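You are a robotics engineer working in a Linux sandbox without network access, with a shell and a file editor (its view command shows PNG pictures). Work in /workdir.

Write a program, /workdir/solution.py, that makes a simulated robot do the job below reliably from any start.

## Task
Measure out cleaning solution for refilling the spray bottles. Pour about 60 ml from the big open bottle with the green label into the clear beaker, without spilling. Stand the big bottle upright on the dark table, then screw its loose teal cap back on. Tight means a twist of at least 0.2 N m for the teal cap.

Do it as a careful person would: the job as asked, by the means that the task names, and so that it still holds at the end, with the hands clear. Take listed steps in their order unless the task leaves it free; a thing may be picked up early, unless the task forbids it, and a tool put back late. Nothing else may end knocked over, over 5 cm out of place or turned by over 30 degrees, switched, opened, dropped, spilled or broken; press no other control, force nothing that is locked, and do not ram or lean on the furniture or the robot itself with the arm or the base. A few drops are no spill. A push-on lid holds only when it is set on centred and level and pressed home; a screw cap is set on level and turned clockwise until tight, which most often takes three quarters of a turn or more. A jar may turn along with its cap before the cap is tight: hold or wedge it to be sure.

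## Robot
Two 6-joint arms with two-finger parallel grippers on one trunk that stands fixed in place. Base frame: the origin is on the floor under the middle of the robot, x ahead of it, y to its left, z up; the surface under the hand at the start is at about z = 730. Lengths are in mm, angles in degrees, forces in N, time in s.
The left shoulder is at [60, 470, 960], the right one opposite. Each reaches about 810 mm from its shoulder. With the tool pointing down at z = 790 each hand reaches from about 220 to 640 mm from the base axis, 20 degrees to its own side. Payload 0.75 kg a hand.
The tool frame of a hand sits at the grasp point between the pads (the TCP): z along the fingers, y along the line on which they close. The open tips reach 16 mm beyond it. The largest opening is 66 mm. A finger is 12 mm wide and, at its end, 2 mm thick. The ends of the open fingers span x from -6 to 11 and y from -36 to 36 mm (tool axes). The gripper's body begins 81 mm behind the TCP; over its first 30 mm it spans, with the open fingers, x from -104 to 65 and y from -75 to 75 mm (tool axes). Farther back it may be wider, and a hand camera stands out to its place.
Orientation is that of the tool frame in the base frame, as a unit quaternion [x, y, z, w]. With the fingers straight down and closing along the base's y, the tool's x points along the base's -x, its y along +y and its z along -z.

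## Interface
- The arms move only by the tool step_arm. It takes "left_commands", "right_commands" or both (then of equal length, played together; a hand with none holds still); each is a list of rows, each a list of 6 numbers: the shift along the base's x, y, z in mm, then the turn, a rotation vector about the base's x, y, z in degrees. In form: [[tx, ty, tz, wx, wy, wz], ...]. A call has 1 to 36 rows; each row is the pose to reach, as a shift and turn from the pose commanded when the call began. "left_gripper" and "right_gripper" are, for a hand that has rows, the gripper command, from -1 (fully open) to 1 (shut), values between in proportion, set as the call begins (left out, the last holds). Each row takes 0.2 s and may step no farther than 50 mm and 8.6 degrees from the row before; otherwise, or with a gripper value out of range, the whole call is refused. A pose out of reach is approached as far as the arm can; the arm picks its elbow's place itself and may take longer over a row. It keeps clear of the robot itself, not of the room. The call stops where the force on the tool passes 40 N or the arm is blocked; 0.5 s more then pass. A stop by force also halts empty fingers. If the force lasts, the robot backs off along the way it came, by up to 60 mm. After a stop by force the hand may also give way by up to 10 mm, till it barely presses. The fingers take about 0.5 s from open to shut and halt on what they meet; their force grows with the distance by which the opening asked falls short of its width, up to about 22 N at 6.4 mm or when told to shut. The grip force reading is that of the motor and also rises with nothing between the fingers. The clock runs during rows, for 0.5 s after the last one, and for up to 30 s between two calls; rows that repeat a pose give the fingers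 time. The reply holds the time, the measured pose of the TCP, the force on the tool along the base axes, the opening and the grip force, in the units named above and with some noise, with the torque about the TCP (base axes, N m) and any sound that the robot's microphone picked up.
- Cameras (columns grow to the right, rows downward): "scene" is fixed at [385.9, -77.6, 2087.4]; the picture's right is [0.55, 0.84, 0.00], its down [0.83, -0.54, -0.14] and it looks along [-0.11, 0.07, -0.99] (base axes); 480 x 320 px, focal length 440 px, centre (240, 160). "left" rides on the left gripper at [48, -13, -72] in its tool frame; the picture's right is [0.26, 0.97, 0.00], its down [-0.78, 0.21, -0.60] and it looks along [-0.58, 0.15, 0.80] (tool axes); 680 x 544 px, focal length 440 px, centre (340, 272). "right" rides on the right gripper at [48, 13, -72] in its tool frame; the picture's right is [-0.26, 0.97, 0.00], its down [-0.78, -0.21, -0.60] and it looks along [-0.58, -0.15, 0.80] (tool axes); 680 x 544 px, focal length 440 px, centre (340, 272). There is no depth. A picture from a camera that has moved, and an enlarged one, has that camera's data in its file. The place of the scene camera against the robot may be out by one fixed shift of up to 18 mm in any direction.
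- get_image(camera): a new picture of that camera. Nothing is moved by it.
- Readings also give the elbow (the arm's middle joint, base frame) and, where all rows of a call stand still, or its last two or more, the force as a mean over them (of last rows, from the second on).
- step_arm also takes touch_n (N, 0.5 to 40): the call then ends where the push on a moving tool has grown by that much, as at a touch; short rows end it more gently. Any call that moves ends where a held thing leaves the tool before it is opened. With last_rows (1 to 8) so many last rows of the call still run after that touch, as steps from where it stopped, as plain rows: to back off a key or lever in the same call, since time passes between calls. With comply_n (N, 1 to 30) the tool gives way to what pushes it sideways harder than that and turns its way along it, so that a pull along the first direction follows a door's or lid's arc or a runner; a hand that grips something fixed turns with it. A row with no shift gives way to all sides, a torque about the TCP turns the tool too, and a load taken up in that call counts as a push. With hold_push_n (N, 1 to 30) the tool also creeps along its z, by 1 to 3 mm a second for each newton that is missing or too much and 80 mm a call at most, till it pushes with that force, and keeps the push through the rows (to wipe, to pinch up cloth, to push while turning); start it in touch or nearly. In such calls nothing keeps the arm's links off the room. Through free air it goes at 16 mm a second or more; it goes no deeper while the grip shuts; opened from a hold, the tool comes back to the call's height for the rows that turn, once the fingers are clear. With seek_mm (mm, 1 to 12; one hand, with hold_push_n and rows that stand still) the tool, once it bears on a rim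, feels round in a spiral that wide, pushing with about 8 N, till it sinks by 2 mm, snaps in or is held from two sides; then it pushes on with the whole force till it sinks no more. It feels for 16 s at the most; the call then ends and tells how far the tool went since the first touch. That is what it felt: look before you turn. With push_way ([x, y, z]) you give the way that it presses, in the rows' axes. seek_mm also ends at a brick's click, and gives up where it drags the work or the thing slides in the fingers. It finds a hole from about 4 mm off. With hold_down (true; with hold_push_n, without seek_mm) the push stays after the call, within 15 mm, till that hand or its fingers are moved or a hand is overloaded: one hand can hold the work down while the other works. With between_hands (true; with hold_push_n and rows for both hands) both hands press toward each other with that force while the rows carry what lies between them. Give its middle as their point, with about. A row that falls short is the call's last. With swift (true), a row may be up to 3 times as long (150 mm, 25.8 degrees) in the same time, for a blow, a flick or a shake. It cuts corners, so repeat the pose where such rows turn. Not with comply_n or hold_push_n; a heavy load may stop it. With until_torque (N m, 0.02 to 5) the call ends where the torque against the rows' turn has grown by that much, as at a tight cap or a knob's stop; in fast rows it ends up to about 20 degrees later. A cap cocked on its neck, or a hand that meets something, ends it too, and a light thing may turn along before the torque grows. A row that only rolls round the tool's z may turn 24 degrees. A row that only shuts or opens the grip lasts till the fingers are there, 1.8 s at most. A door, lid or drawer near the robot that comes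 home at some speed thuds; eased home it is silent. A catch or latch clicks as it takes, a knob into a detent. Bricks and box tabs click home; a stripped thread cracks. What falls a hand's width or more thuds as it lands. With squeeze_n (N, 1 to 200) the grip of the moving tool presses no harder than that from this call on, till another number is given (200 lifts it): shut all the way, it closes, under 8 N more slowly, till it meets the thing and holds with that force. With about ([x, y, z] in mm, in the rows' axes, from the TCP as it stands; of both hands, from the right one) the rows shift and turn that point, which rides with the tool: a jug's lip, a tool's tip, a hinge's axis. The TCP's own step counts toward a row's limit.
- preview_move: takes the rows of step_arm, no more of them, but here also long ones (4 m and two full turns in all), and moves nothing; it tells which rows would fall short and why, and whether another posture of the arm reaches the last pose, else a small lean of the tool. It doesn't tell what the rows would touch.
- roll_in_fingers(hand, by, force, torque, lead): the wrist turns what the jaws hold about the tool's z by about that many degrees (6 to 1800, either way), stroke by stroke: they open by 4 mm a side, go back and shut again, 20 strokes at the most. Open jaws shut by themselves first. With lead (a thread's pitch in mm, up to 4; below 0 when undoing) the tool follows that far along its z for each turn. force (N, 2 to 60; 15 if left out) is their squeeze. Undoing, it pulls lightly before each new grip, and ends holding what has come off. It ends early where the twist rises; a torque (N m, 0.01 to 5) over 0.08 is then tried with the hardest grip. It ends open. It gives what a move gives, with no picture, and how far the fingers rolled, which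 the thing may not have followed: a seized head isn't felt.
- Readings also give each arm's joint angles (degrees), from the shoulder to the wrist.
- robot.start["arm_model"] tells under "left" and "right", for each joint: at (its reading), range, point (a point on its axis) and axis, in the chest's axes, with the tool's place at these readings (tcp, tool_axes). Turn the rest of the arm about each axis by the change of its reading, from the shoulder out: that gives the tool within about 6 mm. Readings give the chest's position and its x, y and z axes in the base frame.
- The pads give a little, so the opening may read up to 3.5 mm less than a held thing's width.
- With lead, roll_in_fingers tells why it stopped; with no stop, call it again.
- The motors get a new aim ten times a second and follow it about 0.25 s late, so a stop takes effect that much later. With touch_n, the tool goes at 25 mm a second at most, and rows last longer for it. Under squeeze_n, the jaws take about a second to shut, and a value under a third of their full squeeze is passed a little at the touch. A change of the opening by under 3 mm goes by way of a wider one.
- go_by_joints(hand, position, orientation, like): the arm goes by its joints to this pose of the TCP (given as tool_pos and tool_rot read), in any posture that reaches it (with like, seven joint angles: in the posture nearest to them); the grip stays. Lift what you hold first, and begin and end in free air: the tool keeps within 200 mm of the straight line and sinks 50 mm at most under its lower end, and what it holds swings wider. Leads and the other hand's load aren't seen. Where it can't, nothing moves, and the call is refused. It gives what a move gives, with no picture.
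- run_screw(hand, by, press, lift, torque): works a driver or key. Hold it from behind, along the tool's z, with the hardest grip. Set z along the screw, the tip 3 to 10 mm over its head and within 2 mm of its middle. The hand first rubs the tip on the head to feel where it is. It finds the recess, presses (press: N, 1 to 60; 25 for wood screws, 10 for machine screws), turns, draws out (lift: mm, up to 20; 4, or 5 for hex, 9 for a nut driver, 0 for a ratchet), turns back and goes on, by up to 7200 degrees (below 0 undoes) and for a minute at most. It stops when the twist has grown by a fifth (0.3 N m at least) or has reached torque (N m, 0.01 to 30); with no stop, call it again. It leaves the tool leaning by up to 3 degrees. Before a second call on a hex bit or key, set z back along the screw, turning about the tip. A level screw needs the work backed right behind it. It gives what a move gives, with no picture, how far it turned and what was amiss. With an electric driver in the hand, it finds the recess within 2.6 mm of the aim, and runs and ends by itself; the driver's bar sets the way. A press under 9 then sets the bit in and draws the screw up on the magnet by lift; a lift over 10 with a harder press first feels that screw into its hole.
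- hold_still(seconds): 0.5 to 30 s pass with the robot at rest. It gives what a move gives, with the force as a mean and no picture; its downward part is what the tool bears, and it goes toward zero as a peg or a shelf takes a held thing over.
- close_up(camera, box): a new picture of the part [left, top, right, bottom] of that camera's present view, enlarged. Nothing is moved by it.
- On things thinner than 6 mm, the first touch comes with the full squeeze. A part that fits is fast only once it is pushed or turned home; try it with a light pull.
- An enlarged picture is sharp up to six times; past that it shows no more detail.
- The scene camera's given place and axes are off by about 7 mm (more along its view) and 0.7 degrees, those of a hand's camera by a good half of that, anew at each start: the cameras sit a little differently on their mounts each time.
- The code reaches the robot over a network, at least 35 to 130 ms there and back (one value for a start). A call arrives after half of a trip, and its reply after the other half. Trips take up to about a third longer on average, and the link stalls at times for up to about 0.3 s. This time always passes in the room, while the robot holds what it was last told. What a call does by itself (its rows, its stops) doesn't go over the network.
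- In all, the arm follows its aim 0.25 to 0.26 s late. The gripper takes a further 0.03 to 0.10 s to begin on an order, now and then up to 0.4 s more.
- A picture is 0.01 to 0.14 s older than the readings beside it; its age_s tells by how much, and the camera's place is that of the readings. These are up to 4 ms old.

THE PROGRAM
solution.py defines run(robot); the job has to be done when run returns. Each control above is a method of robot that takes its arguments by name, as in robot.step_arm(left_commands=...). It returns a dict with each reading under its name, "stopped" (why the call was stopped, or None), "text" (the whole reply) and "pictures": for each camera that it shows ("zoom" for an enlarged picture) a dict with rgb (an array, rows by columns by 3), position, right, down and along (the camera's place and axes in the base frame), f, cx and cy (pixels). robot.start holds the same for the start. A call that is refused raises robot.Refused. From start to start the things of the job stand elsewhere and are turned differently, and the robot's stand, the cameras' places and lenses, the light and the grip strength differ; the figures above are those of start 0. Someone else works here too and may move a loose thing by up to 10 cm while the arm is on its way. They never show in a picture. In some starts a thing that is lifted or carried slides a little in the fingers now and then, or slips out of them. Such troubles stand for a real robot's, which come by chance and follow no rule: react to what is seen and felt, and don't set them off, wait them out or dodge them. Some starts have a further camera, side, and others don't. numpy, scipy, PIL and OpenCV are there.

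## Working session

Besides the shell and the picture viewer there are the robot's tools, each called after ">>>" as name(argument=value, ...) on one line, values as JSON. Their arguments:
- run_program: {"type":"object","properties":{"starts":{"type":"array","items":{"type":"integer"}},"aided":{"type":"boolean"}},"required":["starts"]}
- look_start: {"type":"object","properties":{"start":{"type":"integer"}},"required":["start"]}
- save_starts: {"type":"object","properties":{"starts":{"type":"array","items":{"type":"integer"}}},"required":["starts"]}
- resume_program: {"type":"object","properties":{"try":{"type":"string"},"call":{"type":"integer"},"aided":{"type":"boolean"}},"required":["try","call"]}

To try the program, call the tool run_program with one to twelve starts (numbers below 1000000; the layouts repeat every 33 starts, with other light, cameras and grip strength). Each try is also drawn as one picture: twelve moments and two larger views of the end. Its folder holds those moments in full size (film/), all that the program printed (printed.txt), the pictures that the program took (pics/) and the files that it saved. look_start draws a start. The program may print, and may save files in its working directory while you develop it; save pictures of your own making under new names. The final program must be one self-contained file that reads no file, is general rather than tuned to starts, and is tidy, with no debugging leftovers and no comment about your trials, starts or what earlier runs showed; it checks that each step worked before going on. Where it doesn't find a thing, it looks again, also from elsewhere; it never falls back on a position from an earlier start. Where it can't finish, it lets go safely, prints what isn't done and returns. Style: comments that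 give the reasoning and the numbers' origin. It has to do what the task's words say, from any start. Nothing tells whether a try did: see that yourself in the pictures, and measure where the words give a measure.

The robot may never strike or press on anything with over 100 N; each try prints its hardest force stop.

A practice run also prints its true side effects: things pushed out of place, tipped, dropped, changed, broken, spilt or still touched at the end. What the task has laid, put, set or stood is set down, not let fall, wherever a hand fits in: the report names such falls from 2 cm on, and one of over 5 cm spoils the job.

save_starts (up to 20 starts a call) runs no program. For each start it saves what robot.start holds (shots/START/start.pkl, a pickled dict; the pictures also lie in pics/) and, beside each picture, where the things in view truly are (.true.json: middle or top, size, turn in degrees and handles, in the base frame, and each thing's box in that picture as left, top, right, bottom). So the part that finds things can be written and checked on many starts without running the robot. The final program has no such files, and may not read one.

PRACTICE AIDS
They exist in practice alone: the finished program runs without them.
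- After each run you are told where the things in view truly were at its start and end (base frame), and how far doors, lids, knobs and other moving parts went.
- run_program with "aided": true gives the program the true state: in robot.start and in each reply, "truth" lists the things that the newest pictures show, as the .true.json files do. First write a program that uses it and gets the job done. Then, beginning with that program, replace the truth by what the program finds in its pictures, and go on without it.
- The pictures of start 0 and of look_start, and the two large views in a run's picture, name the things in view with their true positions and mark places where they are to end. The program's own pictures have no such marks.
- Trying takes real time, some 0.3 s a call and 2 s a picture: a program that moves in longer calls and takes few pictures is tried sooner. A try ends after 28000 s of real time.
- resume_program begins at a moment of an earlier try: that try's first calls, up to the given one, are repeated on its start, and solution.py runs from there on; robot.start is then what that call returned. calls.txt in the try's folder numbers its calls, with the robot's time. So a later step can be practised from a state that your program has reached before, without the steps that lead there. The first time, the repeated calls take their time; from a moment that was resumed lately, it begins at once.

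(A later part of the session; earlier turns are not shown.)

View /tmp/a.png

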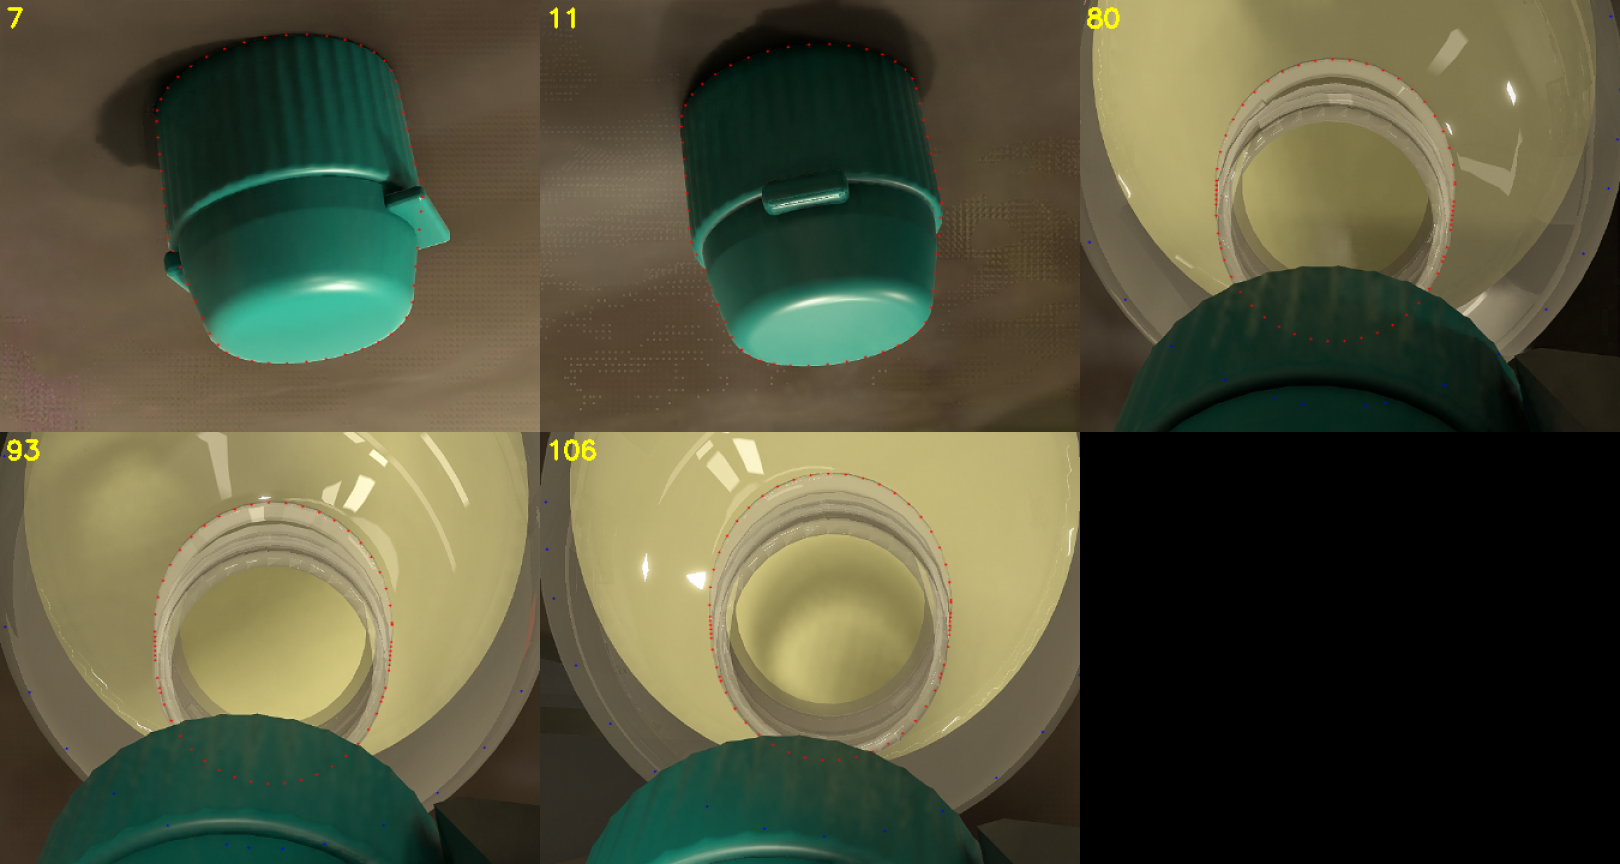

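```bash
cd /workdir && ls -la . src dev runs | head -120
```

```text
.:
total 80
drwxr-xr-x  8 agent agent  4096 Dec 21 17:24 .
drwxr-xr-x 22 root  root   4096 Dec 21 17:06 ..
drwxr-xr-x  3 agent agent  4096 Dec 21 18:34 dev
drwxr-xr-x  2 agent agent  4096 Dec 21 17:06 pics
drwxr-xr-x 35 agent agent  4096 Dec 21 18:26 runs
drwxr-xr-x 42 agent agent  4096 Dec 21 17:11 shots
-rw-r--r--  1 agent agent 40465 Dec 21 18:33 solution.py
drwxr-xr-x  2 agent agent  4096 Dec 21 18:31 src
drwxr-xr-x  3 agent agent  4096 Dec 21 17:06 start0

dev:
total 7592
drwxr-xr-x 3 agent agent    4096 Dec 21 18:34 .
drwxr-xr-x 8 agent agent    4096 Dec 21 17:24 ..
drwxr-xr-x 2 agent agent    4096 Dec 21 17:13 __pycache__
-rw-r--r-- 1 agent agent     329 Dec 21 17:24 build.py
-rw-r--r-- 1 agent agent     774 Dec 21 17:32 cache_3629_359.pkl
-rw-r--r-- 1 agent agent    1610 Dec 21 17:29 cal.py
-rw-r--r-- 1 agent agent    1119 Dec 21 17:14 chk.py
-rw-r--r-- 1 agent agent 3803329 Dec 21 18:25 ck_in.pkl
-rw-r--r-- 1 agent agent 3801637 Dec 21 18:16 ck_over.pkl
-rw-r--r-- 1 agent agent   40465 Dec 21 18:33 core.py
-rw-r--r-- 1 agent agent    2240 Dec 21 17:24 e1.py
-rw-r--r-- 1 agent agent    2590 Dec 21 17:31 e2.py
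-rw-r--r-- 1 agent agent    3086 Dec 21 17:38 e3.py
-rw-r--r-- 1 agent agent    2279 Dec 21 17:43 e4.py
-rw-r--r-- 1 agent agent    1908 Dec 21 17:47 e5.py
-rw-r--r-- 1 agent agent     207 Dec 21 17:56 e6.py
-rw-r--r-- 1 agent agent    2740 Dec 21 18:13 e7.py
-rw-r--r-- 1 agent agent     845 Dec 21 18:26 e8.py
-rw-r--r-- 1 agent agent    2280 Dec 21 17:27 fing.py
-rw-r--r-- 1 agent agent    2253 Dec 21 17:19 fit1.py
-rw-r--r-- 1 agent agent     929 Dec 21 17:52 fit2.py
-rw-r--r-- 1 agent agent    2962 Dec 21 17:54 fit3.py
-rw-r--r-- 1 agent agent    1188 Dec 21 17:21 fric.py
-rw-r--r-- 1 agent agent    3523 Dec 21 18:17 lg.py
-rw-r--r-- 1 agent agent    3251 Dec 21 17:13 lib0.py
-rw-r--r-- 1 agent agent     348 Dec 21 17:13 m.py
-rw-r--r-- 1 agent agent     788 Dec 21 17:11 mont.py
-rw-r--r-- 1 agent agent    1502 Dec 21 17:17 ortho.py
-rw-r--r-- 1 agent agent    2643 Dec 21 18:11 rec.py
-rw-r--r-- 1 agent agent    3168 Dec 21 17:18 reg.py
-rw-r--r-- 1 agent agent     931 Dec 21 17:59 sv.py
-rw-r--r-- 1 agent agent    1793 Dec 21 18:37 t.py
-rw-r--r-- 1 agent agent     762 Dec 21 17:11 tab.py

runs:
total 140
drwxr-xr-x 35 agent agent 4096 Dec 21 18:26 .
drwxr-xr-x  8 agent agent 4096 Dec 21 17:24 ..
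drwxr-xr-x  3 agent agent 4096 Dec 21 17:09 002_start1
drwxr-xr-x  4 agent agent 4096 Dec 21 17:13 004_start1
drwxr-xr-x  4 agent agent 4096 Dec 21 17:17 005_start8
drwxr-xr-x  4 agent agent 4096 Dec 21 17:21 006_start21
drwxr-xr-x  4 agent agent 4096 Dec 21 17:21 006_start8
drwxr-xr-x  4 agent agent 4096 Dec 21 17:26 007_start12
drwxr-xr-x  4 agent agent 4096 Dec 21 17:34 008_start22
drwxr-xr-x  4 agent agent 4096 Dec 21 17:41 009_start22
drwxr-xr-x  4 agent agent 4096 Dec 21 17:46 010_start22
drwxr-xr-x  4 agent agent 4096 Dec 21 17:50 011_start22
drwxr-xr-x  4 agent agent 4096 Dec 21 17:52 011_start31
drwxr-xr-x  4 agent agent 4096 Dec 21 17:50 011_start6
drwxr-xr-x  4 agent agent 4096 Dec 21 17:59 012_start33
drwxr-xr-x  4 agent agent 4096 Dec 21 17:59 012_start36
drwxr-xr-x  4 agent agent 4096 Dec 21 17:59 012_start37
drwxr-xr-x  4 agent agent 4096 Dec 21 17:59 012_start39
drwxr-xr-x  4 agent agent 4096 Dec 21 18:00 012_start42
drwxr-xr-x  4 agent agent 4096 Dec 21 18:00 012_start44
drwxr-xr-x  4 agent agent 4096 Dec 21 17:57 012_start46
drwxr-xr-x  4 agent agent 4096 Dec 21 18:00 012_start48
drwxr-xr-x  4 agent agent 4096 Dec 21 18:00 012_start52
drwxr-xr-x  4 agent agent 4096 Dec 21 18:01 012_start54
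drwxr-xr-x  4 agent agent 4096 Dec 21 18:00 012_start59
drwxr-xr-x  4 agent agent 4096 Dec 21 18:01 012_start60
drwxr-xr-x  4 agent agent 4096 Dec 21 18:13 013_start22
drwxr-xr-x  4 agent agent 4096 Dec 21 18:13 014_start22
drwxr-xr-x  4 agent agent 4096 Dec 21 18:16 015_start22
drwxr-xr-x  4 agent agent 4096 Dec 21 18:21 016_start22
drwxr-xr-x  4 agent agent 4096 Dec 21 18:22 017_start22
drwxr-xr-x  4 agent agent 4096 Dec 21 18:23 018_start22
drwxr-xr-x  4 agent agent 4096 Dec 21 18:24 019_start22
drwxr-xr-x  4 agent agent 4096 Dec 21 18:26 020_start22
drwxr-xr-x  4 agent agent 4096 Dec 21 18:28 021_start22

src:
total 60
drwxr-xr-x 2 agent agent  4096 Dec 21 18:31 .
drwxr-xr-x 8 agent agent  4096 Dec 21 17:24 ..
-rw-r--r-- 1 agent agent  4425 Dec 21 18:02 10_geometry.py
-rw-r--r-- 1 agent agent  1956 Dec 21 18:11 15_things.py
-rw-r--r-- 1 agent agent 12267 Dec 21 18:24 20_arm.py
-rw-r--r-- 1 agent agent 11459 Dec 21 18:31 30_calibration.py
-rw-r--r-- 1 agent agent  1743 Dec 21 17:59 40_survey.py
-rw-r--r-- 1 agent agent  6320 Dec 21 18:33 50_finding.py
-rw-r--r-- 1 agent agent  2295 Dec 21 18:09 55_outline.py
```

```bash
cd /workdir && cat src/00* src/10_geometry.py src/15_things.py src/20_arm.py
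```

```text
from functools import cached_property

import cv2
import numpy as np
from scipy.optimize import least_squares
from scipy.spatial.transform import Rotation

TABLE_Z = 730.0            # given in the task
UP = np.array([0.0, 0.0, 1.0])
HANDS = ("left", "right")


class Failure(Exception):
    """A step could not be done."""


# ---------------------------------------------------------------- geometry

def turn(vector):
    """Rotation matrix of a rotation vector in degrees."""
    return cv2.Rodrigues(np.radians(np.asarray(vector, float)))[0]


def turn_vector(matrix):
    return np.degrees(Rotation.from_matrix(matrix).as_rotvec())


def unit(vector):
    vector = np.asarray(vector, float)
    return vector / (np.linalg.norm(vector, axis=-1, keepdims=True) + 1e-12)


def heading(yaw):
    """Level unit vector, yaw degrees to the left of straight ahead."""
    return np.array([np.cos(np.radians(yaw)), np.sin(np.radians(yaw)), 0.0])


def bearing(vector):
    return float(np.degrees(np.arctan2(vector[1], vector[0])))


def tool_axes(yaw, pitch):
    """Fingers towards yaw and pitch degrees below level, closing along a level line, the
    camera on the lower (or, pointing down, the rear) side."""
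    z = heading(yaw) * np.cos(np.radians(pitch)) - UP * np.sin(np.radians(pitch))
    y = heading(yaw + 90)
    return np.column_stack([np.cross(y, z), y, z])


def above(place, height):
    """The point that high over the table at a place."""
    return np.array([place[0], place[1], TABLE_Z + height])


class View:
    """A picture with its pinhole camera; the rows of axes are right, down and along."""

    def __init__(self, picture, position=None, axes=None):
        self.picture = picture
        self.rgb = picture["rgb"]
        self.f = picture["f"]
        # The given centre counts from the picture's corner, arrays from a pixel's middle.
        self.centre = np.array([picture["cx"], picture["cy"]]) - 0.5
        if position is None:
            position = picture["position"]
            u, _, v = np.linalg.svd([picture["right"], picture["down"], picture["along"]])
            axes = u @ v
        self.position, self.axes = np.array(position, float), axes
        self.hidden = np.zeros(self.rgb.shape[:2], bool)       # by the camera's own fingers

    def project(self, points):
        local = (np.asarray(points, float) - self.position) @ self.axes.T
        return self.centre + self.f * local[..., :2] / np.maximum(local[..., 2:], 1e-3)

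    def rays(self, pixels):
        flat = (np.asarray(pixels, float) - self.centre) / self.f
        return np.concatenate([flat, np.ones_like(flat[..., :1])], -1) @ self.axes

    def on_plane(self, pixels, z):
        rays = self.rays(pixels)
        return self.position + rays * (z - self.position[2]) / rays[..., 2:]

    def inside(self, pixels, margin=0):
        size = np.array(self.rgb.shape[1::-1])
        return ((pixels >= margin) & (pixels <= size - 1 - margin)).all(-1)

    @cached_property
    def steep(self):
        """Where the view looks down by over 25 degrees; flatter rays show the table too foreshortened."""
        rays = self.rays(np.mgrid[:self.rgb.shape[0], :self.rgb.shape[1]][::-1].transpose(1, 2, 0))
        return unit(rays)[..., 2] < -np.sin(np.radians(25))

    def shows(self, pixels, margin=0):
        return self.inside(pixels, margin) & (sample(self.hidden.view(np.uint8), pixels) == 0)

    def box(self, point, radius):
        """The box for a close-up of a ball round the point, within the picture and at most six times."""
        size = np.array(self.rgb.shape[1::-1])
        half = self.f * radius / max((point - self.position) @ self.axes[2], 1.0)
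        half = size * np.clip(half / size[1], 1 / 12, 1 / 2)
        middle = np.clip(self.project(point), half, size - half)
        return np.concatenate([middle - half, middle + half])


def sample(image, pixels):
    """The image's values at fractional pixels, in the shape of the pixels' array."""
    flat = np.asarray(pixels, np.float32).reshape(-1, 2)
    count = len(flat)
    grid = np.resize(flat, (count // 1024 + 1, 1024, 2))     # remap wants sides under 32767
    values = cv2.remap(image, grid, None, cv2.INTER_LINEAR, borderMode=cv2.BORDER_REPLICATE)
    return values.reshape(-1, *image.shape[2:])[:count].reshape(pixels.shape[:-1] + image.shape[2:])


def blur(image, sigma):
    return cv2.GaussianBlur(image, (0, 0), sigma)




# ---------------------------------------------------------------- the things of the job

PLATE_X, PLATE_TOP = 185.0, 860.0          # the front edge of the plate that carries the arms (measured)


class Shape:
    """A round thing, as convex parts whose outlines show. A part lists (radius, height) from the
    thing's foot up, as measured in close-ups; a single pair is a ring."""

    def __init__(self, name, *parts):
        self.name, self.parts = name, [np.array(part, float) for part in parts]
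        self.radius, self.height = np.vstack(self.parts).max(0)

    def outline(self, view, foot, axes, count=120):
        """Points in space, evenly spread over each part's outline in this view, and their normals there."""
        angles = np.linspace(0, 2 * np.pi, 90, endpoint=False)
        points, normals = [], []
        for part in self.parts:
            mesh = foot + np.vstack([np.column_stack([r * np.cos(angles), r * np.sin(angles), 0 * angles + z])
                                     for r, z in part]) @ axes.T
            hull = cv2.convexHull(view.project(mesh).astype(np.float32), returnPoints=False).ravel()
            corners = mesh[np.append(hull, hull[0])]
            lengths = np.append(0, np.linalg.norm(np.diff(corners, axis=0), axis=1).cumsum())
            here, next_ = (np.column_stack([np.interp(np.linspace(0, lengths[-1] - 0.2, count) + ahead, lengths, row)
                                            for row in corners.T]) for ahead in (0, 0.2))
            points.append(here)
            normals.append(unit(view.project(next_) - view.project(here)) @ [[0, -1], [1, 0]])
        return np.vstack(points), np.vstack(normals)


BOTTLE = Shape("bottle", [(30, 0), (32, 3), (32, 116), (31, 122), (29, 127), (25, 132), (20, 136), (15, 138)])
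NECK = Shape("bottle's neck", [(10.7, 155.5)])
BEAKER = Shape("beaker", [(33.5, 1), (35, 95)], [(33.5, 1)], [(35, 95)])
CAP = Shape("cap", [(12.7, 0), (13, 14), (10, 24)])
# ---------------------------------------------------------------- the arms

JOINTS = [0, 1, 3, 4, 5, 6]      # the third of the seven readings is no joint on this arm
# The wrist is singular when straight, so rows can't lead from one of these postures to the other.
OVERHAND = np.array([45.0, 20, 0, 70, 0, 90, 0])       # wrist bent down
SIDEWAYS = np.array([45.0, 30, 0, 120, 0, -45, 0])     # wrist bent up
# Command minus reading (degrees) of a joint that has just moved up or down: friction and sag,
# measured on this type of arm. They are only first values, each move corrects them.
LAG_UP = np.array([0.16, -0.2, 0, 0.0, 0.1, 0.1, 0.1])
LAG_DOWN = np.array([-0.13, -2.4, 0, -0.75, -0.1, -0.2, -0.1])
ROW_MM, ROW_DEG, MAX_ROWS = 48.0, 8.3, 36              # just under step_arm's limits


class Arm:
    """One arm: its kinematics, the errors of its readings, and moves that make up for friction.
    Poses are (position, axes) and are true ones, unless said otherwise."""

    def __init__(self, body, hand):
        self.body, self.hand = body, hand
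        start = body.robot.start
        model = start["arm_model"][hand]
        chest, chest_axes = np.array(start["chest position"]), np.array(start["chest axes"])
        self.model_at = np.array(model["at"])
        self.limits = np.array(model["range"])
        self.points = chest + np.array(model["point"]) @ chest_axes
        self.joint_axes = unit(np.array(model["axis"]) @ chest_axes)
        self.model_tcp = chest + np.array(model["tcp"]) @ chest_axes
        self.model_axes = Rotation.from_matrix((np.array(model["tool_axes"]) @ chest_axes).T).as_matrix()
        self.shoulder = self.points[1]
        self.offsets = np.zeros(7)                     # true angle minus reading
        self.base_shift = np.zeros(3)                  # true place of the arm minus the model's
        position, axes = self.read_pose()
        camera = View(start["pictures"][hand])
        self.camera_place = (camera.position - position) @ axes      # in the tool frame
        self.camera_axes = self.given_camera_axes = camera.axes @ axes
        self.lag_up, self.lag_down = LAG_UP.copy(), LAG_DOWN.copy()
        self.command = self.angles()

    def forward(self, angles):
        """Pose and Jacobian (per degree) of the arm model at these angles."""
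        axes, shift = np.eye(3), np.zeros(3)
        spins, pivots = np.zeros((7, 3)), np.zeros((7, 3))
        for j in JOINTS:
            spins[j], pivots[j] = axes @ self.joint_axes[j], axes @ self.points[j] + shift
            axes = axes @ turn(self.joint_axes[j] * (angles[j] - self.model_at[j]))
            shift = pivots[j] - axes @ self.points[j]
        position = axes @ self.model_tcp + shift
        jacobian = np.vstack([np.radians(np.cross(spins, position - pivots)).T, spins.T])
        return position, axes @ self.model_axes, jacobian

    def inverse(self, position, axes, like):
        """Angles at which the arm model has this pose, by damped Newton steps, or None."""
        angles = np.array(like, float)
        weights = np.array([1, 1, 1, 3, 3, 3.0])       # a degree counts as 3 mm
        for _ in range(40):
            now, now_axes, jacobian = self.forward(angles)
            error = np.concatenate([position - now, turn_vector(axes @ now_axes.T)]) * weights
            if np.linalg.norm(error) < 0.02:
                return angles
            jacobian = jacobian * weights[:, None]
            step = jacobian.T @ np.linalg.solve(jacobian @ jacobian.T + 0.01 * np.eye(6), error)
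            angles += step * min(1.0, 20 / np.abs(step).max())
        return None

    def solve(self, position, axes, like, margin=0.0):
        """Readings at which the tool truly has this pose, margin inside the limits, or None."""
        angles = self.inverse(position - self.base_shift, axes, like + self.offsets)
        if angles is None or angles[5] * like[5] < 0:
            return None
        angles = angles - self.offsets
        room = np.minimum(angles - self.limits[:, 0], self.limits[:, 1] - angles)
        # The arm is stretched at an elbow reading of 11; the wrist is singular at 0.
        if room[JOINTS].min() < margin or angles[3] < 12 + 3 * margin or abs(angles[5]) < 3 * margin:
            return None
        return angles

    def read(self, name):
        return self.body.readings[self.hand + "_" + name]

    def read_pose(self):
        return np.array(self.read("tool_pos")), Rotation.from_quat(self.read("tool_rot")).as_matrix()

    def angles(self, picture=None):
        """The joints' readings, refined by the tool's pose, which is read more finely; a picture of
        this hand states its camera's axes more finely still."""
        coarse = np.array(self.read("joint angles"))
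        position, axes, jacobian = self.forward(coarse)
        read_position, read_axes = self.read_pose()
        rounding = [2.0] * 3 + [4.0] * 3               # variances, as multiples of the joints'
        if picture is not None:
            read_axes, rounding = View(picture).axes.T @ self.given_camera_axes, [2.0] * 3 + [0.1] * 3
        error = np.concatenate([read_position - position, turn_vector(read_axes @ axes.T)])
        return coarse + jacobian.T @ np.linalg.solve(jacobian @ jacobian.T + np.diag(rounding), error)

    def pose(self, angles=None):
        position, axes, _ = self.forward((self.angles() if angles is None else angles) + self.offsets)
        return position + self.base_shift, axes

    def view(self, picture, angles=None):
        """A picture of this hand's camera, with the camera's true place."""
        position, axes = self.pose(self.angles(picture) if angles is None else angles)
        return View(picture, position + axes @ self.camera_place, self.camera_axes @ axes.T)

    def look(self, point=None, radius=None):
        """A new view; given a point, a close-up of the ball of this radius round it."""
        if point is None:
            picture = self.call("get_image", camera=self.hand)["pictures"][self.hand]
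        else:
            whole = self.view(self.body.robot.start["pictures"][self.hand], self.angles())
            picture = self.body.close_up(self.hand, whole.box(point, radius))
        view = self.view(picture)
        view.hidden = finger_mask(self, picture, self.read("width"))
        return view

    def call(self, control, **arguments):
        return self.body.call(control, **arguments)

    def send(self, commands, hold=1, grip=None, **options):
        """Play commanded joint angles as rows, in as many calls as it takes."""
        commands = list(commands) + [commands[-1]] * hold
        poses = [self.forward(angles)[:2] for angles in [self.command] + commands]
        rows = []
        for (before, before_axes), (after, after_axes), first, last in zip(
                poses, poses[1:], [self.command] + commands, commands):
            parts = int(max(np.linalg.norm(after - before) / ROW_MM, np.abs(last - first).max() / ROW_DEG,
                            np.linalg.norm(turn_vector(after_axes @ before_axes.T)) / ROW_DEG)) + 1
            rows += [first + (last - first) * (k + 1) / parts for k in range(parts)]
        if grip is not None:
            options[self.hand + "_gripper"] = grip
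        while rows:
            origin, origin_axes, _ = self.forward(self.command)
            poses = [self.forward(angles)[:2] for angles in rows[:MAX_ROWS]]
            options[self.hand + "_commands"] = [
                np.concatenate([position - origin, turn_vector(axes @ origin_axes.T)]).tolist()
                for position, axes in poses]
            reply = self.call("step_arm", **options)
            self.command, rows = rows[:MAX_ROWS][-1], rows[MAX_ROWS:]
            if reply["stopped"] or "out of reach" in reply["text"]:
                self.command = self.angles()           # a stop sets it to the measured pose
                raise Failure("the %s arm was stopped: %s" % (self.hand, reply["stopped"] or reply["text"]))
        return reply

    def jump(self, angles):
        """Go to these readings by the joints, with the command midway between the two lags."""
        command = np.clip(angles + (self.lag_up + self.lag_down) / 2, *self.limits.T)
        position, axes, _ = self.forward(command)
        reply = self.call("go_by_joints", hand=self.hand, position=position.tolist(),
                          orientation=Rotation.from_matrix(axes).as_quat().tolist(), like=command.tolist())
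        self.command = command
        if reply["stopped"]:
            raise Failure("the %s arm was stopped: %s" % (self.hand, reply["stopped"]))

    def follow(self, poses, **options):
        """Go through the poses, one a row. Each joint's command leads by its lag for the way
        in which it is to move; a joint that is to stay keeps its lead."""
        angles = begin = self.angles()
        lead, way, commands = self.command - angles, np.zeros(7), []
        for position, axes in poses:
            target = self.solve(position, axes, angles)
            if target is None:
                raise Failure("the %s arm can't reach %s" % (self.hand, np.round(position)))
            change = target - angles
            moves = np.abs(change) > 0.02
            way = np.where(moves, np.sign(change), way)
            lead = np.where(moves, np.where(change > 0, self.lag_up, self.lag_down), lead)
            commands.append(target + lead)
            angles = target
        reply = self.send(commands, **options)
        self.learn_lags(begin, angles, way)
        return reply

    def learn_lags(self, begin, target, way):
        """A joint that fell short or ran over shows the lag of the way it was driven."""
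        error = np.clip(target - self.angles(), -1, 1)
        long_move = np.abs(target - begin) > 3         # the sag may have changed: shift both lags
        self.lag_up += error * np.where(way > 0, 1, 0.7 * long_move)
        self.lag_down += error * np.where(way < 0, 1, 0.7 * long_move)
        overlap = np.maximum(self.lag_down - self.lag_up, 0)
        self.lag_up += overlap * (way <= 0)
        self.lag_down -= overlap * (way > 0)

    def move(self, position, axes=None, step=20.0, step_deg=6.0, within=None, **options):
        """Go in a straight line, step mm a row; then correct till within so many mm."""
        begin, begin_axes = self.pose()
        axes = begin_axes if axes is None else axes
        self.follow(line((begin, begin_axes), (position, axes), step, step_deg), **options)
        for _ in range(5 if within else 0):
            if np.linalg.norm(self.pose()[0] - position) < within:
                break
            self.follow([(position, axes)], **options)

    def set_grip(self, command, **options):
        self.send([self.command], hold=3, grip=command, **options)
        return self.read("width")


def line(first, last, step, step_deg):
    """Poses along a straight line, without the first."""
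    shift, spin = last[0] - first[0], turn_vector(last[1] @ first[1].T)
    count = int(max(np.linalg.norm(shift) / step, np.linalg.norm(spin) / step_deg)) + 1
    return [(first[0] + shift * k / count, turn(spin * k / count) @ first[1]) for k in range(1, count + 1)]


class Body:
    """The robot with its latest readings, its arms and its scene camera."""

    def __init__(self, robot):
        self.robot = robot
        self.readings = dict(robot.start)
        self.arms = {hand: Arm(self, hand) for hand in HANDS}
        self.scene = View(robot.start["pictures"]["scene"])

    def call(self, control, **arguments):
        try:
            reply = getattr(self.robot, control)(**arguments)
        except self.robot.Refused as refusal:
            raise Failure("%s was refused: %s" % (control, refusal))
        self.readings.update(reply)
        return reply

    def scene_view(self, picture):
        return View(picture, self.scene.position, self.scene.axes)

    def look(self, point, radius):
        """The scene camera's close-up of the ball of this radius round a point."""
        return self.scene_view(self.close_up("scene", self.scene.box(point, radius)))

    def close_up(self, camera, box):
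        return self.call("close_up", camera=camera, box=[int(round(side)) for side in box])["pictures"]["zoom"]

cat: 'src/00*': No such file or directory
```

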